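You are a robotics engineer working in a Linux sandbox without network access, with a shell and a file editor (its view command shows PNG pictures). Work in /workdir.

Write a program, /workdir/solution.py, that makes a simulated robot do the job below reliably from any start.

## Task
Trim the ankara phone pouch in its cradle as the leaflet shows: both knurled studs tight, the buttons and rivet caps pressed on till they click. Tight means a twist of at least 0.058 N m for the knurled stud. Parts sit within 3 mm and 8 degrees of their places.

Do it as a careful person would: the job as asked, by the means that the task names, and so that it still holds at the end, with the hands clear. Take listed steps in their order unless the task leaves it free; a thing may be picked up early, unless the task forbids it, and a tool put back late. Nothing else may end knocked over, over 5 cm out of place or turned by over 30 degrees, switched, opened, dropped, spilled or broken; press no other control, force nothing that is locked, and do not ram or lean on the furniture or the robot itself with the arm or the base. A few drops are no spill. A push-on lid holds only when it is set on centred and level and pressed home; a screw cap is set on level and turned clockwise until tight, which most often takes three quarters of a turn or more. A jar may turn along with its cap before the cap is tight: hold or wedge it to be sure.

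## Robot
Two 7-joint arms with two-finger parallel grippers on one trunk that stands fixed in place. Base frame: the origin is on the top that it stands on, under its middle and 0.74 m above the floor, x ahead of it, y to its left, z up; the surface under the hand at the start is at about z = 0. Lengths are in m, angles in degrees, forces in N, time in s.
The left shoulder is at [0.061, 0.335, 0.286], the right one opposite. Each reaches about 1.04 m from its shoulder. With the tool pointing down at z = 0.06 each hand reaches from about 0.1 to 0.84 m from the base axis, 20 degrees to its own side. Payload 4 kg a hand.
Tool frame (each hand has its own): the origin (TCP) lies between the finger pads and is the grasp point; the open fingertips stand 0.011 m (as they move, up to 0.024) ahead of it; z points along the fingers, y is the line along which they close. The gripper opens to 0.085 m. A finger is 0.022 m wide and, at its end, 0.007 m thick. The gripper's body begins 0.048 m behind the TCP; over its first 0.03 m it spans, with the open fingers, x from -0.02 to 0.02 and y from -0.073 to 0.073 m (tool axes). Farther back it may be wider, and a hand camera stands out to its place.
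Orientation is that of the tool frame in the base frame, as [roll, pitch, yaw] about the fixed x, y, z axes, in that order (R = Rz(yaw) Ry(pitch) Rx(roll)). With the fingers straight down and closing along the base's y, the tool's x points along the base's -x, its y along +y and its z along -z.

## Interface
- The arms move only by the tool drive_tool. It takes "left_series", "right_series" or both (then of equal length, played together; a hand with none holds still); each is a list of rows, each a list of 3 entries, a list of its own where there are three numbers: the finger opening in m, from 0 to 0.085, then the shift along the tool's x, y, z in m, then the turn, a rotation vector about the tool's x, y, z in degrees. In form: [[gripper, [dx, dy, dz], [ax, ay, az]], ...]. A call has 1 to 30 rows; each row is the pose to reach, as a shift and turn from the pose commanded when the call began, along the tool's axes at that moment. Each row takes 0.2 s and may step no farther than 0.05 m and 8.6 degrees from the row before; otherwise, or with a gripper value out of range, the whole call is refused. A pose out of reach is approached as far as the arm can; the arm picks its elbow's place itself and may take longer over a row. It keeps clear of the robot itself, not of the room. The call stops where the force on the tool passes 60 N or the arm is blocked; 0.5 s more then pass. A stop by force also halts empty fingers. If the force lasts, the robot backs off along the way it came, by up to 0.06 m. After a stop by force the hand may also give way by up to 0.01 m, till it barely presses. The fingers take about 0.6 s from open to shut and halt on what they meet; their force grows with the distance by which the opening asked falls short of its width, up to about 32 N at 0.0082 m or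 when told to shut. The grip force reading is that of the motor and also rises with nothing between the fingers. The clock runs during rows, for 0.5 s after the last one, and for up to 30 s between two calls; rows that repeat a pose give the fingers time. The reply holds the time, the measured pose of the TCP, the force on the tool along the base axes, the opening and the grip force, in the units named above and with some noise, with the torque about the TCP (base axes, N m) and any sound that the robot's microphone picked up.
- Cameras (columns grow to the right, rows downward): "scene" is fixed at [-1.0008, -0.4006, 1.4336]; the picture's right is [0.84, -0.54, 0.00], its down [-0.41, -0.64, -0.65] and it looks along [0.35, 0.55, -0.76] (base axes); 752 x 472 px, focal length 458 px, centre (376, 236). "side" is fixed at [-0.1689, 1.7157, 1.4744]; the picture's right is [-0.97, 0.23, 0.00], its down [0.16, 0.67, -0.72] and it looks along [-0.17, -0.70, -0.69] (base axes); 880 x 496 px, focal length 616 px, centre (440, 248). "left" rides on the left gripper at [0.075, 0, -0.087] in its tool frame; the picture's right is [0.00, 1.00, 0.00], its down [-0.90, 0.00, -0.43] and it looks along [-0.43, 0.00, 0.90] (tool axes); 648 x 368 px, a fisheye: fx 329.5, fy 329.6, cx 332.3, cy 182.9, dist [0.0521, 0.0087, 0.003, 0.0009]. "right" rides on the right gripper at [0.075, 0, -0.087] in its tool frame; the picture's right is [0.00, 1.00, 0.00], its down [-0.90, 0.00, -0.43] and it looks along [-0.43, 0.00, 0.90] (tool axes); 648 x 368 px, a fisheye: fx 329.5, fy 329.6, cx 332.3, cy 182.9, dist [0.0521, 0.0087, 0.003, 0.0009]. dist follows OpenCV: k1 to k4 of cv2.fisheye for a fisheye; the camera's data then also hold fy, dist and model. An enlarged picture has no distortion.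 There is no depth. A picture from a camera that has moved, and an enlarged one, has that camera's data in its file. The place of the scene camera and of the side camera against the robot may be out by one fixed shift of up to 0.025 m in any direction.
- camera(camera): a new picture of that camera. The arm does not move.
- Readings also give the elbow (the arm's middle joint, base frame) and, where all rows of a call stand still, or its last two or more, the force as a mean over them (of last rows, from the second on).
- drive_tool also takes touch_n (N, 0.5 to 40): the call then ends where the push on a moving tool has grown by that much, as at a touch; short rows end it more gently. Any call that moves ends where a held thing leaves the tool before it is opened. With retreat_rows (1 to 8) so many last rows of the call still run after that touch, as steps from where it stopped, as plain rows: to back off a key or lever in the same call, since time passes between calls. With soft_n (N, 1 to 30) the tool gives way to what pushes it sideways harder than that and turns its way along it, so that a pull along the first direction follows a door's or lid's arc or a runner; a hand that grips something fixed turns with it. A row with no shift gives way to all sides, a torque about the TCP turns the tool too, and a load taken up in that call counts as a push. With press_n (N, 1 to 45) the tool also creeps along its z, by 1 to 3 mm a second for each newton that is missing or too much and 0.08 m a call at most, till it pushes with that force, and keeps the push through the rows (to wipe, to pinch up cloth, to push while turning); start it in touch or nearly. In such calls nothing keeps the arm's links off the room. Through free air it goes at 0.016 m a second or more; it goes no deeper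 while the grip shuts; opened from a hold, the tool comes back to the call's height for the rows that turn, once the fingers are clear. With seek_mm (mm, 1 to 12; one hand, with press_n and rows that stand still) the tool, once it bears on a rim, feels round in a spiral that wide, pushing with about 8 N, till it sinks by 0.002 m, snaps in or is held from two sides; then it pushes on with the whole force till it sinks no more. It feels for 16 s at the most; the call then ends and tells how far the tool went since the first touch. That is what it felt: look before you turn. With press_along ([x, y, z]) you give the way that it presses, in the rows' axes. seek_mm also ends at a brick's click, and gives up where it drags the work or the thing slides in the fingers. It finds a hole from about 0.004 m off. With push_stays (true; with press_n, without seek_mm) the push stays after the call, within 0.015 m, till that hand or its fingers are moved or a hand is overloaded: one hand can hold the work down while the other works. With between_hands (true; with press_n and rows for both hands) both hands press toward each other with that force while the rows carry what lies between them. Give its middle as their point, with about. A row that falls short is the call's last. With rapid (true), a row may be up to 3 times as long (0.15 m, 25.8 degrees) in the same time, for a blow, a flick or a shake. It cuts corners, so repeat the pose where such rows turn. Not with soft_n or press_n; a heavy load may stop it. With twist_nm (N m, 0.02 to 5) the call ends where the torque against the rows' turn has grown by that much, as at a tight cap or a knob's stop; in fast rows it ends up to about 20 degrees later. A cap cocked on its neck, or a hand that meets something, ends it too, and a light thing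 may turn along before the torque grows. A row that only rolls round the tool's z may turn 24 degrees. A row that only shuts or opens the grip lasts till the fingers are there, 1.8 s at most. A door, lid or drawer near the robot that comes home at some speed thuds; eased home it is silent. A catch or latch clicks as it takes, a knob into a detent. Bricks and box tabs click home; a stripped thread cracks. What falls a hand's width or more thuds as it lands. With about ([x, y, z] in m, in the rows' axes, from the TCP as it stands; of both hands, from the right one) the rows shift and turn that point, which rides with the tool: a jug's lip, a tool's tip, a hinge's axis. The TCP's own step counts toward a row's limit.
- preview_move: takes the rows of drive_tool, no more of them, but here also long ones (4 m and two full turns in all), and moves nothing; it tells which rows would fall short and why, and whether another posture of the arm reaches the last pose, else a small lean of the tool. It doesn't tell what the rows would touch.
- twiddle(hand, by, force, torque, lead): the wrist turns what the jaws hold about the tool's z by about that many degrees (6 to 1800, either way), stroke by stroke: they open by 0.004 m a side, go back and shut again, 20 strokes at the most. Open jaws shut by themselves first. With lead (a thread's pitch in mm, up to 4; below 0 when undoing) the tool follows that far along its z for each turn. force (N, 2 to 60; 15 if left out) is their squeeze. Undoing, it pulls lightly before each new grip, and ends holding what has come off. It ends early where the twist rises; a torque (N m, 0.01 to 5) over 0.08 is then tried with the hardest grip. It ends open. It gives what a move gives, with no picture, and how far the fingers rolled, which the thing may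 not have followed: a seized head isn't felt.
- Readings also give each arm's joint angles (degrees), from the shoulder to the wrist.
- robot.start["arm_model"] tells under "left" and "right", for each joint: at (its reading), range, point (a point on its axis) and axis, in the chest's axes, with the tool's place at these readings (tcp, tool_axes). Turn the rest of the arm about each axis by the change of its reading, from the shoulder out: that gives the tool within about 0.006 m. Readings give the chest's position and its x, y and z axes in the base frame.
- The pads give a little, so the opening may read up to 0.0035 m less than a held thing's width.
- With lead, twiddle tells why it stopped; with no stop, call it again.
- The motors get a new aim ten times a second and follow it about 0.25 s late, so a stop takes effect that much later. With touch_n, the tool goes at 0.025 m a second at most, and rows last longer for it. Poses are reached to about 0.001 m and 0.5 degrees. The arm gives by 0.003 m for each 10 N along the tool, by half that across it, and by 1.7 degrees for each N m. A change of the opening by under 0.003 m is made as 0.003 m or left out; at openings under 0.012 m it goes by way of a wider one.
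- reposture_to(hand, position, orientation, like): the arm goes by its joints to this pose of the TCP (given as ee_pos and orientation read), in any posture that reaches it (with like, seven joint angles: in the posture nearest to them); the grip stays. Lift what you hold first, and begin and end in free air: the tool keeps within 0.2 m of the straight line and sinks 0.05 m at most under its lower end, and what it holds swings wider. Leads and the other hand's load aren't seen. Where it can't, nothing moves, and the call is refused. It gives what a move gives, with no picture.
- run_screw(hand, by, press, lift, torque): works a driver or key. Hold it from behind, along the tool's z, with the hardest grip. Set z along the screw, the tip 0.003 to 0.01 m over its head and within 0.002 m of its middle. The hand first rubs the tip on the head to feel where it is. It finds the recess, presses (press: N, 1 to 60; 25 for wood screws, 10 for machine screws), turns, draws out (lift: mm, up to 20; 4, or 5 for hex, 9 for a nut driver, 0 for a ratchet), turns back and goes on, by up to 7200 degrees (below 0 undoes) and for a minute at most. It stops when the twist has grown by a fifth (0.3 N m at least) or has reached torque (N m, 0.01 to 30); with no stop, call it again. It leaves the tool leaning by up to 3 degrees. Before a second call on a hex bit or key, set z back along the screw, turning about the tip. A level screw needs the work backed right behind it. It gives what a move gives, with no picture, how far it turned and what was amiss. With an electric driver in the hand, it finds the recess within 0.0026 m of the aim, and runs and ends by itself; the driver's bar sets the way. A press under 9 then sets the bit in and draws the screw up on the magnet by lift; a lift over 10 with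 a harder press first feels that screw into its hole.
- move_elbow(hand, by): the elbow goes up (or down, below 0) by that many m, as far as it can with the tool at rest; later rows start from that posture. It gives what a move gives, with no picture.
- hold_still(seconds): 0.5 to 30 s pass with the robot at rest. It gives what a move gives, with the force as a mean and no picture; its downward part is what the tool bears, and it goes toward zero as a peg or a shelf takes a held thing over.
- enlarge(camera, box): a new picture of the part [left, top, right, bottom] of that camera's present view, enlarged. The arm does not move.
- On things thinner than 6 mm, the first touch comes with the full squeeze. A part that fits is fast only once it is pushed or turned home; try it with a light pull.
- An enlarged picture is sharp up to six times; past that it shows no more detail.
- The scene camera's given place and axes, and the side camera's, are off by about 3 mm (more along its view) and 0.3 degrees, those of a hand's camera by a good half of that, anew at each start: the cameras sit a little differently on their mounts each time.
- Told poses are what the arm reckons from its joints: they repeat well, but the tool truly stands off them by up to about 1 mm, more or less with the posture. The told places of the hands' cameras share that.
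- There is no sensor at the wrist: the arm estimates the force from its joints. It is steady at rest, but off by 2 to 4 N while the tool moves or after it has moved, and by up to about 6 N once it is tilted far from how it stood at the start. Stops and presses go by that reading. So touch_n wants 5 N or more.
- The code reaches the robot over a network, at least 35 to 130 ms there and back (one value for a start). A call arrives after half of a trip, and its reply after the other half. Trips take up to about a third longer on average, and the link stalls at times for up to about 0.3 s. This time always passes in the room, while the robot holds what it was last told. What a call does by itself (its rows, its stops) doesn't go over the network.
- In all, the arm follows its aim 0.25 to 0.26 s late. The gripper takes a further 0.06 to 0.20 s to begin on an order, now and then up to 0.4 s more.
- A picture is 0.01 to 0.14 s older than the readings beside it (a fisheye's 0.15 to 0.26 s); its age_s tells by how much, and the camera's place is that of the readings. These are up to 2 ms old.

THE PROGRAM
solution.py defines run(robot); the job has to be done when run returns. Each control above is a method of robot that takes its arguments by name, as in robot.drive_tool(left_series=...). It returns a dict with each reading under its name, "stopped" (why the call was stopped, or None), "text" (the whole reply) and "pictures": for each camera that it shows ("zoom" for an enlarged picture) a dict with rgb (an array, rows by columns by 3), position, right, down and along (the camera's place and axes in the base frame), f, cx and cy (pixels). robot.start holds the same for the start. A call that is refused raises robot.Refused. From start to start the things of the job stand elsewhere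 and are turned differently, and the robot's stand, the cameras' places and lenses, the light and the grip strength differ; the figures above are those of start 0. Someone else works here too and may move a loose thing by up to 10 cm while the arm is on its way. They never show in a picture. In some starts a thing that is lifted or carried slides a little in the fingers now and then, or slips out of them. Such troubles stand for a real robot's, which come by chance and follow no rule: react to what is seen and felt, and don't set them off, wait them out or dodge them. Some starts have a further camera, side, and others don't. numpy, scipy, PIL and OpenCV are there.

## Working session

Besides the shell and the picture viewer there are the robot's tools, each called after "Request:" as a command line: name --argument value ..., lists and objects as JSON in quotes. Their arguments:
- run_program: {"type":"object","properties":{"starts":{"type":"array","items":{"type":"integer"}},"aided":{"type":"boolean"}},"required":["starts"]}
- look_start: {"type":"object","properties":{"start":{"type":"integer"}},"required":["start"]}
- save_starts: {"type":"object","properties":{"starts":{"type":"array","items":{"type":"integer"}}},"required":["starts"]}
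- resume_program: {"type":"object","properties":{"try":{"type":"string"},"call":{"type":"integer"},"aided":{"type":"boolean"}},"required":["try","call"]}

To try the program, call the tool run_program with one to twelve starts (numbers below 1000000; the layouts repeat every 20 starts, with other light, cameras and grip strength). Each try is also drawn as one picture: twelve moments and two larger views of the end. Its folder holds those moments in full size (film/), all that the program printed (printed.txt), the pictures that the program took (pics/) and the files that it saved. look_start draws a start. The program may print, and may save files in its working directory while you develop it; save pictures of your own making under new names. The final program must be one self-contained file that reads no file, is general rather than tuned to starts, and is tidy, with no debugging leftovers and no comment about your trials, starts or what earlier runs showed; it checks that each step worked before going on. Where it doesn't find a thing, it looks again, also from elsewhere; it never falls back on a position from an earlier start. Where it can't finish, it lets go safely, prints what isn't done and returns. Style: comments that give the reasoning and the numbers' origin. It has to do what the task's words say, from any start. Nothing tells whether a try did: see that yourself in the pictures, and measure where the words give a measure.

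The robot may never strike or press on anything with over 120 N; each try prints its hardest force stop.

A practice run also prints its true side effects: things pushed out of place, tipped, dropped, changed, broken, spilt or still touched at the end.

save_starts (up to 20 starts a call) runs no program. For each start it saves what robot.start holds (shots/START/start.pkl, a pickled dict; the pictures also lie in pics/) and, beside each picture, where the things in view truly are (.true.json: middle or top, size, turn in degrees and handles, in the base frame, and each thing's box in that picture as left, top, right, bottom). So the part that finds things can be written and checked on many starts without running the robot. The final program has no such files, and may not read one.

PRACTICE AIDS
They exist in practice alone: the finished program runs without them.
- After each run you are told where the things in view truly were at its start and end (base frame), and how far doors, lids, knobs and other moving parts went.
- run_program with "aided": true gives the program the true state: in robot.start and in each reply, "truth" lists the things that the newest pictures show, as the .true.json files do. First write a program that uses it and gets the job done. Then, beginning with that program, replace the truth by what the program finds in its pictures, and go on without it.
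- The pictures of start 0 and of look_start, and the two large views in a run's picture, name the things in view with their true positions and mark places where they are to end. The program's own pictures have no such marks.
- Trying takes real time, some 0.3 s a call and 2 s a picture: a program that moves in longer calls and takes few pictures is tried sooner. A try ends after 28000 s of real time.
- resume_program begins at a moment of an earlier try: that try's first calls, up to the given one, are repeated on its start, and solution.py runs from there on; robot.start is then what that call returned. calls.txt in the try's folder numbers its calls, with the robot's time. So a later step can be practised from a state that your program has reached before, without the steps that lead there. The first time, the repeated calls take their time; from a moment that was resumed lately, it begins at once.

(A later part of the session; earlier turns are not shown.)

```bash
cd /workdir; cat dev/src/40_hand.py; cat dev/build.sh dev/trace.py dev/ed.py dev/seg.sh dev/fail.sh
```

```text
# ------------------------------------------------------------------------------- hands

def attitude(yaw, lean):
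    """Tool axes with the fingers down, leaning about the line along which they close.

    At yaw 0 the camera is on the robot's side; a lean above 0 tips the wrist away from it.
    """
    return turn(Z, yaw) @ turn(Y, lean) @ np.diag([-1.0, 1.0, -1.0])


def fingertip(gap):
    """How far the fingertips stand ahead of the TCP: they swing on links 57.5 mm long."""
    return math.sqrt(0.0575 ** 2 - (gap / 2 - 0.0055) ** 2) - 0.033


@dataclass
class Stance:
    """A pose of the tool.  Its yaw is not wrapped, so it also tells how the wrist is wound."""
    at: np.ndarray
    yaw: float
    lean: float = 0.0

    @property
    def pose(self):
        return Pose(self.at, attitude(self.yaw, self.lean))

    def shifted(self, by):
        return Stance(self.at + by, self.yaw, self.lean)

    def raised(self, z):
        return Stance(np.array([*self.at[:2], z]), self.yaw, self.lean)

    def near(self, other, distance, degrees):
        return (norm(self.at - other.at) < distance
                and math.hypot(self.yaw - other.yaw, self.lean - other.lean) < degrees)

    def toward(self, goal, step, degrees):
        """Stances on the straight way to a goal, no farther apart than the two limits."""
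        angle = math.hypot(goal.yaw - self.yaw, goal.lean - self.lean)
        count = max(1, math.ceil(norm(goal.at - self.at) / step), math.ceil(angle / degrees))
        return [Stance(self.at + (goal.at - self.at) * t, self.yaw + (goal.yaw - self.yaw) * t,
                       self.lean + (goal.lean - self.lean) * t)
                for t in np.arange(1, count + 1) / count]


@dataclass
class Load:
    """A part in the fingers: its pose in the tool's frame and its width between the pads."""
    kind: Kind
    held: Pose
    width: float


class Hand:
    """One arm with its gripper and camera."""

    OPEN = 0.085

    def __init__(self, robot, side):
        self.robot, self.side, self.reply = robot, side, robot.start
        self.mount = Pose(np.zeros(3))
        self.fisheye = View(robot.start["pictures"][side], self.tool, self.mount)
        model = robot.start["arm_model"][side]
        self.shoulder = np.add(robot.start["chest position"], model["point"][1])
        self.roll_sense = np.sign(model["axis"][6][2])      # the two arms are mirror images
        self.gap, self.clicks = self.OPEN, 0
        self.load = None
        # The last joint turns 175 degrees either way, round about these yaws over the board.
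        self.easy_yaw = -130.0 if side == "right" else -170.0
        self.resync()

    def read(self, name):
        return self.reply[f"{self.side}_{name}"]

    @property
    def tool(self):
        axes = Rotation.from_euler("xyz", self.read("orientation"), degrees=True).as_matrix()
        return Pose(np.array(self.read("ee_pos"), float), axes)

    @property
    def lowest(self):
        """The height of the fingertips' lower corner."""
        tip = fingertip(self.read("finger_gap"))
        return self.tool.place([[-11 * MM, 0, tip], [11 * MM, 0, tip]])[:, 2].min()

    def resync(self):
        """Takes the measured pose for the commanded one, from which rows are counted."""
        self.aim = self.tool
        across, along = self.aim.axes[:, 1], self.aim.axes[:, 2]
        yaw = math.degrees(math.atan2(-across[0], across[1]))
        lean = math.degrees(math.atan2(-along @ turn(Z, yaw) @ X, -along[2]))
        # The last joint's reading tells which way round the wrist is wound.
        excess = self.roll(Stance(self.aim.at, yaw, lean)) - self.roll_sense * self.read("joint angles")[6]
        self.stance = Stance(self.aim.at, yaw - 360 * round(excess / 360), lean)

    def wrist(self, stance):
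        """The wrist's middle, 0.31 m behind the TCP, as seen from the shoulder."""
        return stance.pose.place(-0.3095 * Z) - self.shoulder

    def roll(self, stance):
        """About the angle that the last joint has at a stance."""
        x, y, _ = self.wrist(stance)
        return 180 + stance.yaw - math.degrees(math.atan2(y, x))

    def note(self, reply):
        self.reply = reply
        self.clicks += any(sound in str(reply.get("heard")) for sound in ("snap", "click"))
        return reply["stopped"]

    def rows(self, stances):
        steps = [self.aim.inverse() @ stance.pose for stance in stances]
        return [[self.gap, step.at.tolist(),
                 Rotation.from_matrix(step.axes).as_rotvec(degrees=True).tolist()] for step in steps]

    def play(self, stances, **options):
        """Drives through the stances; gives the reason if the robot stopped on the way."""
        for first in range(0, len(stances), 30):
            batch = stances[first:first + 30]
            turning = any((s.yaw, s.lean) != (self.stance.yaw, self.stance.lean) for s in batch)
            stopped = self.note(self.robot.drive_tool(**{self.side + "_series": self.rows(batch)},
                                                      **options))
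            if not stopped:
                self.stance, self.aim = batch[-1], batch[-1].pose
            elif turning:
                self.resync()
                return stopped
            else:
                self.stance = Stance(self.tool.at, self.stance.yaw, self.stance.lean)
                self.aim = self.stance.pose
                return stopped
        return None

    def move(self, *goals, step=0.04, rest=0):
        """Goes through free air; rest rows at the end let the arm settle for a picture."""
        for _ in range(2):
            path = [self.stance]
            for goal in goals:
                if goal is goals[-1] or not goal.near(path[-1], 3 * MM, 0.1):
                    path += path[-1].toward(goal, step, 7.5)
            stopped = self.play(path[1:] + [path[-1]] * rest)
            if stopped:
                raise Trouble(f"the {self.side} arm stopped: {stopped}")
            error = self.tool.inverse() @ self.aim
            if norm(error.at) < 5 * MM and Rotation.from_matrix(error.axes).magnitude() < 0.05:
                return
            # Rows count from the commanded pose, which after a stop is known only to a degree;
            # over a long way that adds up, and a short second move makes it good.
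            self.resync()
            goals = goals[-1:]
            if norm(self.read("wrist_force")) > 12:
                break
        raise Trouble(f"the {self.side} arm fell short of its aim")

    def settle(self, goal, offset=np.zeros(3), tolerance=0.4 * MM):
        """Brings a point that rides on the tool the last few mm to a goal, by the readings.

        The joints come to rest up to 1 mm off their aim.  About half of that stays from one
        small step to the next, so half of it is made good each time.
        """
        for _ in range(5):
            x, y, z = goal - self.tool.place(offset)
            if math.hypot(x, y) < tolerance and abs(z) < 0.7 * MM:
                return
            self.move(self.stance.shifted([x / 2, y / 2, np.clip(z, -1.2 * MM, 1.2 * MM)]))

    def sink(self, by, step=1.2 * MM, force=6):
        """Goes down until it touches; tells whether it did.  Short rows keep the touch light."""
        goal = self.stance.shifted(-by * Z)
        return self.play(self.stance.toward(goal, step, 7.5), touch_n=force) is not None

    def lift(self, by, step=0.01, rest=0):
        self.move(self.stance.shifted(by * Z), step=step, rest=rest)

    def push(self, force, seconds, way=np.zeros(3)):
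        """Presses straight down, on the spot or along a level way, and then takes the load off:
        the arm has given 0.3 mm for each N."""
        shares = np.linspace(0, 1, round(seconds / 0.2))
        self.play([self.stance.shifted(share * way) for share in shares], press_n=force,
                  press_along=(-Z @ self.aim.axes).tolist())
        self.stance = Stance(self.tool.at - 0.3 * MM * force * Z, self.stance.yaw, self.stance.lean)
        self.aim = self.stance.pose
        self.back_off(0.0)

    def back_off(self, by):
        """Rises out of a contact, and counts from where the tool then is."""
        goal = self.stance.raised(self.tool.at[2] + by)
        self.play(self.stance.toward(goal, 0.008, 7.5) + [goal])
        self.stance = Stance(self.tool.at, self.stance.yaw, self.stance.lean)
        self.aim = self.stance.pose

    def set_gap(self, gap):
        self.gap = float(np.clip(gap, 0.0, self.OPEN))
        self.play([self.stance] * 2)

    def holds_load(self):
        """The pads give up to 3.5 mm; empty fingers shut to the 5 mm less that is asked.  A firm
        hold reads 9 N or more."""
        return (bool(self.load) and -4 * MM < self.read("finger_gap") - self.load.width < 3 * MM
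                and self.read("grasp_force") > 5)

    def check_hold(self):
        if not self.holds_load():
            raise Trouble(f"the {self.load.kind.name} is not in the fingers")

    def let_go(self):
        """Opens by 3 mm a side, which also fences in a part that would roll, and rises."""
        self.set_gap(self.load.width + 6 * MM if self.load else self.read("finger_gap") + 6 * MM)
        self.load = None
        self.back_off(0.02)

    def twiddle(self, **options):
        """Turns what the fingers hold, stroke by stroke; gives the reason if it ended early."""
        stopped = self.note(self.robot.twiddle(hand=self.side, **options))
        self.resync()
        return stopped

    def comfortable(self, stance):
        """Whether the wrist is well inside the 0.243 to 0.73 m from the shoulder that the elbow
        allows, and the last joint well inside its 175 degrees."""
        return 0.265 < norm(self.wrist(stance)) < 0.71 and abs(self.roll(stance)) < 155

    @property
    def contorted(self):
        """Reaching across the trunk can leave the shoulder bent over backward."""
        first, second, *_ = self.read("joint angles")
        return abs(first) > 140 or second < -15

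    def unwind(self, stance):
        """Goes by the joints to a stance, in a posture like the one that the arm began in."""
        angles = Rotation.from_matrix(stance.pose.axes).as_euler("xyz", degrees=True)
        self.note(self.robot.reposture_to(hand=self.side, position=stance.at.tolist(),
                                          orientation=angles.tolist(),
                                          like=list(self.robot.start[self.side + "_joint angles"])))
        self.resync()

    def reaches(self, goals):
        """Asks the robot whether it can go through these stances from where it is."""
        path = [self.stance]
        for goal in goals:
            path += path[-1].toward(goal, 1.0, 100.0)
        try:
            reply = self.robot.preview_move(**{self.side + "_series": self.rows(path[1:])})
        except self.robot.Refused:
            return False
        return "every row is in reach" in reply["text"]

    def picture(self):
        reply = self.robot.camera(camera=self.side)
        return View(reply["pictures"][self.side], self.tool, self.mount)

    def enlarge(self, box):
        reply = self.robot.enlarge(camera=self.side, box=[int(edge) for edge in box])
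        return View(reply["pictures"]["zoom"], self.tool, self.mount)

    def look(self, point, radius):
        """An enlarged picture of what lies within a radius of a point."""
        self.fisheye.tool = self.tool
        self.fisheye.remount(self.mount)
        size = np.array(self.fisheye.rgb.shape[1::-1])
        # A box of 108 px is enlarged six times; a smaller one would show no more.
        half = np.clip(radius * self.fisheye.scale(point), 54, 170)
        middle = np.clip(self.fisheye.project(point), 20, size - 20)
        extent = np.minimum(half, np.minimum(middle, size - middle))
        return self.enlarge([*(middle - extent), *(middle + extent)])
#!/bin/bash
# usage: dev/build.sh [extra.py]  -> solution.py (extra is appended, for experiments)
cd /workdir && cat dev/src/*.py $1 > solution.py && cat dev/src/*.py > dev/sol.py


# ---- development tracing (not part of the final program)
import time as _time, traceback as _tb
_F = open("trace.txt", "w"); _S = dict(n=0, t=0.0, depth=0, truth=[])
def _fmt(v):
    if isinstance(v, Pose):
        return "P(%.1f,%.1f,%.1f y%.1f t%.1f)" % (*(v.at * 1000), v.yaw, math.degrees(math.acos(np.clip(v.axes[2, 2], -1, 1))))
    if isinstance(v, Stance): return "S(%.1f,%.1f,%.1f y%.0f l%.0f)" % (*(v.at * 1000), v.yaw, v.lean)
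    if isinstance(v, Plan): return "Plan(%.1f %s %s %s a%.0f%s)" % (v.cost, v.hand.side, _fmt(v.pick), _fmt(v.drop), v.aside * 1000, "" if v.to_seat else " BENCH")
    if isinstance(v, Hand): return v.side[0].upper()
    if isinstance(v, Kind): return v.name.split()[0]
    if isinstance(v, Place): return v.kind.name.split()[0] + str(v.seat[1])
    if isinstance(v, View): return "V"
    if isinstance(v, np.ndarray): return str(np.round(v * 1000, 1).tolist()) if v.size < 7 else "A"
    if isinstance(v, (float, np.floating)): return "%.4g" % v
    if isinstance(v, (list, tuple)): return "plans%d" % len(v) if v and isinstance(v[0], Plan) else "[" + ",".join(_fmt(x) for x in v[:4]) + "]"
    if isinstance(v, Job) or callable(v): return ""
    return str(v)[:40]
def _log(s):
    _F.write("%4d %5.0f %s%s\n" % (_S["n"], _S["t"], " " * _S["depth"], s)); _F.flush()
_move = Hand.move
def _mv(s, *g, **k):
    try: _move(s, *g, **k)
    except Trouble: _log("move failed: aim %s at %s joints %s" % (_fmt(g[-1]), _fmt(s.stance), s.read("joint angles"))); raise
Hand.move = _mv
def _wrap(f, name, extra=None, enter=False):
    def g(*a, **k):
        if enter: _log("> %s %s" % (name, " ".join(_fmt(x) for x in a)))
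        _S["depth"] += 1; t0 = _time.process_time()
        try: r = f(*a, **k)
        except Exception as e:
            _S["depth"] -= 1; _log("!! %s %s: %s" % (name, type(e).__name__, e)); raise
        _S["depth"] -= 1; dt = _time.process_time() - t0
        if not enter or r is not None:
            _log("%s %s -> %s%s%s" % (name, "" if enter else " ".join(_fmt(x) for x in a), _fmt(r), extra(a, r) if extra else "", " cpu%.1f" % dt if dt > 1.5 and not enter else ""))
        return r
    return g
def _truth(a, r):
    ks = [x.kind if isinstance(x, Place) else x for x in a if isinstance(x, (Kind, Place))]
    if not ks: return ""
    key = {"closing": "tab", "pocket": "band"}.get(ks[0].name.split()[0], ks[0].name.split()[0])
    return "  TRUE " + " ".join("%s y%s t%s" % (np.round(np.array(t["centre"]) * 1000).astype(int).tolist(), t["yaw"], t.get("tilt")) for t in _S["truth"] if key in t["name"] and "pouch" not in t["name"]) if _S["truth"] else ""
for _n in ("survey", "calibrate", "fit", "grip", "set_down", "press_home", "screw_home", "inspect", "lay_down", "free_hands", "fasten", "study_band"):
    if hasattr(Job, _n): setattr(Job, _n, _wrap(getattr(Job, _n), _n, None, True))
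for _n in ("draw_out", "choose", "refit", "sits", "feel_top"):
    if hasattr(Job, _n): setattr(Job, _n, _wrap(getattr(Job, _n), _n, _truth if _n != "choose" else None))
Job.lower = _wrap(Job.lower, "lower", lambda a, r: _truth(a, r))
Hand.unwind = _wrap(Hand.unwind, "unwind", lambda a, r: str(a[0].read("joint angles")))
Hand.check_hold = _wrap(Hand.check_hold, "hold", lambda a, r: " at %s mount %s" % (_fmt((a[0].tool @ a[0].load.held).at), _fmt(a[0].mount.at)) + " gap %.1f F %.0f W %s held %s" % (a[0].read("finger_gap") * 1000, a[0].read("grasp_force"), a[0].read("wrist_force"), _fmt(a[0].load.held.place(a[0].load.kind.middle))))
_loc = Pouch.locate
_eap = cv2.estimateAffinePartial2D
def _eap2(*a, **k):
    r = _eap(*a, **k); _S["inl"] = "%d/%d" % (r[1].sum(), len(a[0])); return r
cv2.estimateAffinePartial2D = _eap2
def _locate(s, v, *a):
    _S["inl"] = ""; r = _loc(s, v, *a); _S["copy"] or _log("locate %s %s %s" % (r, _fmt(s.pose), _S["inl"])); return r
Pouch.locate = _locate
_wp = Pouch.without_print; _S["copy"] = False
def _wpr(s, v):
    _S["copy"] = True; r = _wp(s, v); _S["copy"] = False; return r
Pouch.without_print = _wpr
_fo = fit_outline
def fit_outline(v, k, p, *free):
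    r = _fo(v, k, p, *free); _S.setdefault("q", []).append("%.2f" % r[0]); return r
_log0 = _log
def _log(s):
    q = _S.pop("q", None); _log0(s + (" q=" + ",".join(q[-2:]) if q else ""))
measure = _wrap(measure, "measure", _truth); solve_mount = _wrap(solve_mount, "solve_mount")
import pickle as _pk
_P = open("views.pkl", "wb")
def _keep(f):
    def g(s, *a):
        v = f(s, *a); _pk.dump((_S["n"], s.side, v.tool.at, v.tool.axes, s.mount.at, s.mount.axes), _P); _P.flush(); return v
    return g
Hand.enlarge, Hand.picture = _keep(Hand.enlarge), _keep(Hand.picture)
_cal = Job.calibrate
def _calib(s, h):
    _cal(s, h); p = s.pouch
    _pk.dump(dict(marks=p.marks, looks=p.looks.astype(np.uint8), print=p.print.astype(np.float16), foot=(s.leaflet.foot.at, s.leaflet.foot.axes),
                  mounts={h.side: (h.mount.at, h.mount.axes) for h in s.hands}), open("state.pkl", "wb"))
Job.calibrate = _calib
_settle = Hand.settle
def _st(s, goal, offset=np.zeros(3), **k):
    n = _S["n"]; es = [goal - s.tool.place(offset)]; mv = s.move
    def move(*a, **kk): mv(*a, **kk); es.append(goal - s.tool.place(offset))
    s.move = move
    try: _settle(s, goal, offset, **k)
    finally: del s.move
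    if norm(es[-1][:2]) > 0.0006 or _S["n"] - n > 5: _log("settle %s %s" % (s.side[0], " ".join(_fmt(e) for e in es)))
Hand.settle = _st
class _Robot:
    def __init__(s, r): s._r, s.start, s.Refused = r, r.start, r.Refused
    def __getattr__(s, name):
        def call(**k):
            _S["n"] += 1
            r = getattr(s._r, name)(**k); _S["t"] = r.get("t", _S["t"])
            if r.get("truth"):
                names = {t["name"] for t in r["truth"]}
                _S["truth"] = list(r["truth"]) + [t for t in _S["truth"] if t["name"] not in names]
            side = k.get("hand") or ("left" if "left_series" in k else "right")
            if name == "preview_move":
                if "every row is in reach" not in r["text"]: _log("preview: " + r["text"][:130].replace("\n", " "))
            elif name == "twiddle" or r.get("heard") or "press_n" in k or (r.get("stopped") and "touch_n" not in k):
                _log("%s %s z=%s F=%s heard=%s rolled=%s stop=%s" % (name, {x: k[x] for x in k if "series" not in x and x != "hand"}, r.get(side + "_ee_pos"), r.get(side + "_wrist_force"), r.get("heard"), r.get("fingers rolled"), str(r.get("stopped"))[:90]))
            return r
        return call
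_survey = Job.survey
def _sv(s, *a):
    _survey(s, *a)
    for k, ps in s.loose.items():
        if ps: _log("  loose %s %s%s" % (_fmt(k), " ".join("(%.0f,%.0f)" % tuple(p.at[:2] * 1000) for p in ps), _truth([k], 0)))
Job.survey = _sv
_sb = Job.study_band
def _sb2(s, h, p):
    _sb(s, h, p); _pk.dump(dict(marks=s.pouch.marks, looks=s.pouch.looks.astype(np.uint8)), open("state2.pkl", "wb"))
Job.study_band = _sb2
_run = run
_print = print
def print(*a): _log("PRINT " + " ".join(map(str, a))); _print(" ".join(map(str, a))[:70])
def run(robot):
    try: globals().get("_experiment", _run)(_Robot(robot))
    except Exception: _log(_tb.format_exc()); print("CRASH")
def sub(path, old, new):
    path = '/workdir/dev/' + path
    s = open(path).read()
    assert s.count(old) == 1, (path, old[:60], s.count(old))
    open(path, 'w').write(s.replace(old, new))
def between(path, a, b, new):
    path = '/workdir/dev/' + path
    s = open(path).read()
    i = s.index(a); j = s.index(b, i) if b else len(s)
    open(path, 'w').write(s[:i] + new + s[j:])
#!/bin/bash
# seg.sh run from to [width]: the recovery between two calls, briefly
awk -v a=$2 -v b=$3 '$1>=a && $1<=b' /workdir/runs/$1/trace.txt | grep -a "INJECT\|measure.*-> P\|choose \|refit\|Mishap\|RESULT\|hold \|lower\|feel_top\|sits" | sed 's/\[V,V\] //g; s/ mount [^]]*\]//; s/ cpu[0-9.]*//; s/\[60, [0-9]*, 9\] y90.0 t0//; s/plans[0-9]* //; s/\.[0-9]\([],) ]\)/\1/g; s/ W \[[^]]*\]//; s/-> None at//; s/\(refit . [a-z]*\) P([^)]*) [0-9.]*/\1/; s/\(measure [a-z]*\) \[[^]]*\]/\1/; s/, /,/g; s/  */ /g' | sed 's/^ *\([0-9]*\) [0-9]* /\1 /; s/ q=.*//' | cut -c1-${4:-140}
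#!/bin/bash
# the last injected drop of a run, briefly
f=/workdir/runs/$1/trace.txt
n=$(grep -an INJECT $f | tail -1 | cut -d: -f1)
tail -n +$n $f | grep -a "INJECT\|measure\|choose \|draw_out.*True\|refit\|Mishap\|RESULT\|hold \|lower\|lay_down" | grep -av "injected" | sed 's/\[V,V\] //g; s/ mount [^]]*\]//; s/ cpu[0-9.]*//; s/\[60, [0-9]*, 9\] y90.0 t0//; s/  */ /g' | cut -c1-${3:-175} | head -${2:-14}
```

```bash
cd /workdir; cat dev/t_plan.py; cat dev/x_drops.py dev/x_round.py dev/x_flat.py; ls runs | tail -14
```

```text
import sys,time,pickle,types; sys.path.insert(0,'/workdir/dev')
from sol import *
import sol
R=types.SimpleNamespace(start=pickle.load(open('/workdir/shots/0/start.pkl','rb')))
job=Job(R); job.pouch=types.SimpleNamespace(pose=Pose.level(.302,.15,.027,-90))
job.leaflet=Leaflet.__new__(Leaflet); job.leaflet.foot=Pose.level(.54,.15,0)
job.in_reach=lambda *a: True
job.stands=[Block(job.pouch.pose.inverse()@Pose.level(.40,.10,.017,-90),(.02,.006),.017)]
def f(s): return "(%.0f,%.0f,%.0f y%.0f l%.0f)"%(*(s.at*1e3),s.yaw,s.lean)
for name,place,pose in [
  ("strap on stand",LEAFLET_STEPS[0],centred(STRAP,turn(Z,-90)@turn(X,37),np.array([.386,.10,.0165]))),
  ("strap flat beside stand",LEAFLET_STEPS[0],Pose.level(.382,.10,.009,-90)),
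  ("strap between",LEAFLET_STEPS[0],Pose.level(.375,.10,.009,-80)),
  ("tab on block",LEAFLET_STEPS[4],centred(TAB,turn(Z,0)@turn(Y,18),np.array([.385,.20,.020]))),
  ("band on pouch edge",LEAFLET_STEPS[9],centred(BAND,turn(Z,-90)@turn(X,25),np.array([.375,.17,.026]))),
  ("band by pouch",LEAFLET_STEPS[9],Pose.level(.39,.19,.009,0)),
  ("band dead zone",LEAFLET_STEPS[9],Pose.level(.288,.346,.009,90)),
  ("band on pins",LEAFLET_STEPS[9],centred(BAND,turn(Z,-90)@turn(X,-8),np.array([.331,.179,.032]))),
  ("strap ring on pouch",LEAFLET_STEPS[0],centred(STRAP,turn(Z,-126)@turn(Y,-29),np.array([.364,.171,.022]))),
  ("tab on pouch edge",LEAFLET_STEPS[4],centred(TAB,turn(Z,-104)@turn(X,-35),np.array([.352,.14,.028]))),
  ]:
    t=time.time(); pl=job.planner(place.kind,pose); c=min([q.cost for e in pl.both_ways() for h in job.hands for q in e.all_picks(h)]+[40])
    st=job.choose(pl.strokes(job.hands)); t1=time.time()-t
    try: p=job.plan(place,pose,0); s="%.1f %s %s %s a%.0f seat%d"%(p.cost,p.hand.side,f(p.pick),f(p.drop),p.aside*1e3,p.to_seat)
    except Trouble as e: s=str(e)
    print(name,"pick %.1f"%c,"stroke",st and "%.1f %s %s"%(st.cost,f(st.pick),f(st.drop)),"%.1fs"%t1,"\n    ",s,"%.1fs"%(time.time()-t-t1))


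# ---- practice only: lets go of parts in mid-carry, to exercise the recovery
_DROP = dict(left=0, rng=None, on=False)
class _Injected(Exception): pass
_travel0 = Job.travel
def _travel(s, hand, goal, step=0.04, rest=2):
    rng = _DROP["rng"]
    if hand.load and _DROP["on"] and _DROP["left"] > 0:
        _DROP["left"] -= 1
        s.clear_way_for(hand)
        path = [hand.stance]
        for g in s.route(hand.stance, goal):
            if not g.near(path[-1], 3 * MM, 0.1): path += path[-1].toward(g, step, 7.5)
        k = int(rng.integers(1, len(path) - 1))
        path = path[1:k + 3]
        if len(path) > 12: hand.play(path[:-12]); k -= len(path) - 12; path = path[-12:]
        rows = hand.rows(path)
        for row in rows[k - 1:]: row[0] = hand.load.width + 5 * MM
        hand.gap = rows[-1][0]
        hand.note(s.robot.drive_tool(**{hand.side + "_series": rows})); hand.resync()
        _log("INJECT %s at %s" % (_fmt(hand.load.kind), _fmt(path[k - 1])))
        raise _Injected()
    _travel0(s, hand, goal, step, rest)
Job.travel = _travel
_sd = Job.set_down
def _set_down(s, *a):
    _DROP["on"] = True
    try: _sd(s, *a)
    finally: _DROP["on"] = False
Job.set_down = _set_down
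Job.screw_home = lambda s, hand, place: None
def print(*a):
    _log("PRINT " + " ".join(map(str, a)))
    if not str(a[0]).startswith("Mishap"): _print(" ".join(map(str, a))[:70])
def _experiment(robot):
    _DROP["rng"] = np.random.default_rng(int(robot.start["pictures"]["right"]["rgb"].sum()))
    job = Job(robot)
    job.persist(job.prepare)
    for step, count in _STEPS.items():
        place, first = LEAFLET_STEPS[step], 0
        _DROP["left"] = count
        while True:
            t0, n0 = _S["t"], _S["n"]
            job.heard, job.failures, job.astray = job.right.clicks + job.left.clicks, [], False
            result = "FAILED"
            for job.attempt in range(first, 7):
                try:
                    if job.attempt: job.free_hands(); job.survey()
                    job.fit(place); result = "ok"; break
                except _Injected: result = "again"; break
                except (Trouble, robot.Refused) as trouble: print(f"Mishap: {trouble}")
            if first or result == "FAILED":
                _log("RESULT %s %s attempts %d time %.0f from %d%s" % (_fmt(place), result, job.attempt, _S["t"] - t0, n0, _truth([place], 0) if result == "FAILED" else ""))
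            first = 1
            if result != "again": break
        if result == "FAILED":
            print("failed", _fmt(place))
            if place.kind.flat: break
            job.free_hands(); job.done.append(place); job.survey()
    job.free_hands()

_STEPS = {0: 1, 1: 0, 2: 1, 3: 1, 4: 1, 5: 2, 6: 1, 7: 1, 8: 1, 9: 1, 10: 2, 11: 1}

_STEPS = {0: 2, 1: 2, 4: 3, 9: 3}
019_start24
019_start27
019_start30
019_start33
019_start35
020_start0
021_start24
021_start27
021_start30
021_start33
022_start22
022_start24
022_start25
022_start28
```

```bash
cd /workdir; dev/fail.sh 022_start25 30 170; echo; dev/fail.sh 022_start28 30 170
```

```text
 67 92 INJECT strap at S(336.5,155.0,90.0 y-90 l0)
 113 148 measure strap [337.1, 151.8, 29.1] -> P(342.4,139.9,33.8 y-86.6 t53.6) TRUE [346, 130, 36] y-87.0 t48 [362, -69, 19] y-90.0 t0 [61, 781, 9] y90.0 t0 q=0.24,0.21
 115 157 choose plans182 -> Plan(2.0 right S(344.0,140.0,67.7 y-132 l0) S(346.1,105.1,54.2 y-132 l0) a0 BENCH)
 120 169 draw_out strap P(342.4,139.9,33.8 y-86.6 t53.6) -> True TRUE [350, 127, 29] y-89.0 t0 [362, -69, 19] y-90.0 t0 [61, 781, 9] y90.0 t0
 127 179 measure strap [345.1, 122.6, 35.0] -> P(349.4,137.3,27.0 y-88.8 t0.0) TRUE [350, 127, 29] y-89.0 t0 [362, -69, 19] y-90.0 t0 [61, 781, 9] y90.0 t0 q=0.51,0.34
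 129 186 choose plans28 -> Plan(11.5 right S(349.3,140.3,52.5 y-89 l0) S(337.0,155.8,52.3 y-90 l0) a0)
 131 190 refit R strap P(349.4,137.3,27.0 y-88.8 t0.0) 0.0045 -> P(350.0,135.7,27.0 y-88.8 t0.0) TRUE [350, 127, 29] y-89.0 t0 [362, -69, 19] y-90.0 t0 [61, 781, 9] y90.0
 136 201 !! hold Trouble: the strap loop is not in the fingers
 136 201 PRINT Mishap: the strap loop is not in the fingers
 177 258 measure strap [338.4, 151.1, 28.9] -> P(350.1,137.6,27.0 y-89.7 t0.0) TRUE [351, 127, 29] y-90.0 t0 [362, -69, 19] y-90.0 t0 [61, 781, 9] y90.0 t0 q=0.20,0.20
 178 258 choose plans3703 -> Plan(12.0 left S(350.1,140.6,52.5 y-90 l0) S(338.2,155.9,52.6 y-90 l0) a0)
 181 271 refit L strap P(350.1,137.6,27.0 y-89.7 t0.0) 0.0045 -> P(350.0,137.8,27.0 y-89.6 t0.0) TRUE [351, 127, 29] y-90.0 t0 [362, -69, 19] y-90.0 t0 [61, 781, 9] y90.0
 187 283 !! hold Trouble: the strap loop is not in the fingers
 187 283 PRINT Mishap: the strap loop is not in the fingers
 233 341 measure strap [339.2, 152.3, 28.8] -> P(351.1,138.3,27.0 y-90.4 t0.0) TRUE [351, 128, 29] y-90.0 t0 [363, -69, 19] y-90.0 t0 [61, 781, 9] y90.0 t0 q=0.28,0.25
 234 341 choose plans182 -> Plan(2.0 left S(351.1,138.3,55.2 y-225 l0) S(350.9,103.3,55.2 y-225 l0) a0 BENCH)
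 239 356 draw_out strap P(351.1,138.3,27.0 y-90.4 t0.0) -> True TRUE [352, 125, 29] y-91.0 t0 [363, -69, 19] y-90.0 t0 [61, 781, 9] y90.0 t0
 245 360 measure strap [351.0, 120.8, 29.0] -> P(351.5,135.8,27.0 y-90.6 t0.0) TRUE [352, 125, 29] y-91.0 t0 [363, -69, 19] y-90.0 t0 [61, 781, 9] y90.0 t0 q=0.39,0.27
 246 360 choose plans28 -> Plan(10.5 left S(351.5,138.8,52.5 y-271 l0) S(338.5,155.1,52.5 y-270 l0) a0)
 248 367 refit L strap P(351.5,135.8,27.0 y-90.6 t0.0) 0.0045 -> P(351.6,135.7,27.0 y-90.7 t0.0) TRUE [352, 125, 29] y-91.0 t0 [363, -69, 19] y-90.0 t0 [61, 781, 9] y90.0
 253 378 !! hold Trouble: the strap loop is not in the fingers
 253 378 PRINT Mishap: the strap loop is not in the fingers
 299 440 measure strap [339.2, 150.6, 28.9] -> P(350.9,135.9,27.0 y-90.8 t0.0) TRUE [351, 126, 29] y-91.0 t0 [363, -69, 19] y-90.0 t0 [61, 781, 9] y90.0 t0 q=0.26,0.21
 300 440 choose plans182 -> Plan(2.0 left S(350.9,135.9,55.2 y-226 l0) S(350.4,100.9,55.2 y-226 l0) a0 BENCH)
 305 458 draw_out strap P(350.9,135.9,27.0 y-90.8 t0.0) -> True TRUE [351, 124, 29] y-92.0 t0 [363, -69, 19] y-90.0 t0 [61, 781, 9] y90.0 t0
 311 464 measure strap [350.6, 118.4, 29.0] -> P(351.3,135.0,27.0 y-91.6 t0.0) TRUE [351, 124, 29] y-92.0 t0 [363, -69, 19] y-90.0 t0 [61, 781, 9] y90.0 t0 q=0.33,0.22
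 313 473 choose plans28 -> Plan(13.6 right S(351.4,138.0,52.5 y-272 l0) S(338.9,154.9,52.7 y-270 l0) a0)
 315 480 refit R strap P(351.3,135.0,27.0 y-91.6 t0.0) 0.0045 -> P(350.6,132.9,27.0 y-91.4 t0.0) TRUE [351, 124, 29] y-92.0 t0 [363, -69, 19] y-90.0 t0 [61, 781, 9] y90.0
 321 492 !! hold Trouble: the strap loop is not in the fingers
 321 492 PRINT Mishap: the strap loop is not in the fingers

1837 2583 INJECT rivet at S(338.2,452.6,90.0 y-180 l-12)
1884 2634 measure rivet [269.5, 309.4, 35.5] -> None TRUE [338, 463, 13] y-87.0 t0 [337, 309, 35] y-88.0 t0
1889 2641 measure rivet [334.7, 458.7, 21.0] -> P(336.4,461.5,9.0 y0.0 t0.0) TRUE [338, 463, 13] y-87.0 t0 [337, 309, 35] y-88.0 t0 q=0.20,0.07
1890 2641 choose plans5240 -> Plan(4.5 left S(341.3,461.5,36.4 y-180 l-12) S(274.0,308.5,58.4 y-180 l-12) a0)
1892 2648 refit L rivet P(336.4,461.5,9.0 y0.0 t0.0) 0.0045 -> P(337.6,463.1,9.0 y0.0 t0.0) TRUE [338, 463, 13] y-87.0 t0 [337, 309, 35] y-88.0 t0 q=0.75
1895 2653 hold L -> None at [337.6, 463.2, 9.0] gap 12.8 F 15 W [-0.7, -1.4, 8.9] held [-0.7, 0.0, 25.5]
1896 2653 refit L rivet P(337.6,463.2,9.0 y-0.0 t0.0) 0.0025 -> P(336.8,462.8,9.0 y-0.0 t0.0) TRUE [338, 464, 14] y-82.0 t9 [337, 309, 35] y-88.0 t0 q=0.64
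1897 2654 !! grip Trouble: the left arm stopped: stopped in row 3 (left hand): the held thing left the tool; the commanded pose is now the measured one
1897 2654 !! fit Trouble: the left arm stopped: stopped in row 3 (left hand): the held thing left the tool; the commanded pose is now the measured one
1897 2654 PRINT Mishap: the left arm stopped: stopped in row 3 (left hand): the held thing left the tool; the commanded pose is now the measured one
1943 2704 measure rivet [269.9, 309.5, 35.6] -> None TRUE [337, 463, 13] y-91.0 t0 [337, 309, 35] y-88.0 t0
1948 2712 measure rivet [333.3, 460.6, 21.0] -> P(337.7,460.8,9.0 y0.0 t0.0) TRUE [337, 463, 13] y-91.0 t0 [337, 309, 35] y-88.0 t0 q=0.20,0.08
1949 2712 choose plans5260 -> Plan(4.5 left S(341.9,458.4,36.4 y-210 l-12) S(273.1,306.5,58.3 y-210 l-12) a0)
1951 2720 refit L rivet P(337.7,460.8,9.0 y0.0 t0.0) 0.0045 -> P(337.1,462.7,9.0 y0.0 t0.0) TRUE [337, 463, 13] y-91.0 t0 [337, 309, 35] y-88.0 t0 q=0.78
1960 2730 !! hold Trouble: the rivet cap is not in the fingers
1960 2730 PRINT Mishap: the rivet cap is not in the fingers
2006 2781 measure rivet [270.0, 309.4, 35.5] -> None TRUE [336, 463, 13] y-93.0 t0 [337, 309, 35] y-88.0 t0
2011 2786 measure rivet [333.0, 461.0, 21.0] -> P(337.0,463.5,9.0 y0.0 t0.0) TRUE [336, 463, 13] y-93.0 t0 [337, 309, 35] y-88.0 t0 q=0.24,0.19
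2013 2786 choose plans5260 -> Plan(5.4 left S(339.5,459.2,36.4 y-60 l12) S(273.6,305.1,58.6 y-45 l12) a0)
2015 2796 refit L rivet P(337.0,463.5,9.0 y0.0 t0.0) 0.0045 -> P(334.8,461.5,9.0 y0.0 t0.0) TRUE [336, 463, 13] y-93.0 t0 [337, 309, 35] y-88.0 t0 q=0.74
2020 2802 !! hold Trouble: the rivet cap is not in the fingers
2020 2802 PRINT Mishap: the rivet cap is not in the fingers
2066 2852 measure rivet [269.8, 309.6, 35.6] -> None TRUE [335, 463, 13] y-93.0 t0 [337, 309, 35] y-88.0 t0
2071 2860 measure rivet [329.8, 459.2, 21.0] -> P(333.8,460.4,9.0 y0.0 t0.0) TRUE [335, 463, 13] y-93.0 t0 [337, 309, 35] y-88.0 t0 q=0.04,0.07
2078 2860 choose plans5200 -> Plan(6.2 left S(338.0,457.9,36.4 y-30 l12) S(272.6,305.7,58.3 y-45 l12) a0)
2080 2867 refit L rivet P(333.8,460.4,9.0 y0.0 t0.0) 0.0045 -> P(333.7,460.6,9.0 y0.0 t0.0) TRUE [335, 463, 13] y-93.0 t0 [337, 309, 35] y-88.0 t0 q=0.74
2085 2873 hold L -> None at [333.4, 460.0, 9.0] gap 13.2 F 19 W [-1.4, -2.3, 4.4] held [-0.3, -0.0, 25.0]
2086 2873 refit L rivet P(333.4,460.0,9.0 y0.0 t0.0) 0.0025 -> P(333.1,457.4,9.0 y0.0 t0.0) TRUE [333, 460, 14] y-95.0 t6 [337, 309, 35] y-88.0 t0 q=0.59
2087 2874 !! grip Trouble: the left arm stopped: stopped in row 3 (left hand): the held thing left the tool; the commanded pose is now the measured one
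2087 2874 !! fit Trouble: the left arm stopped: stopped in row 3 (left hand): the held thing left the tool; the commanded pose is now the measured one
```

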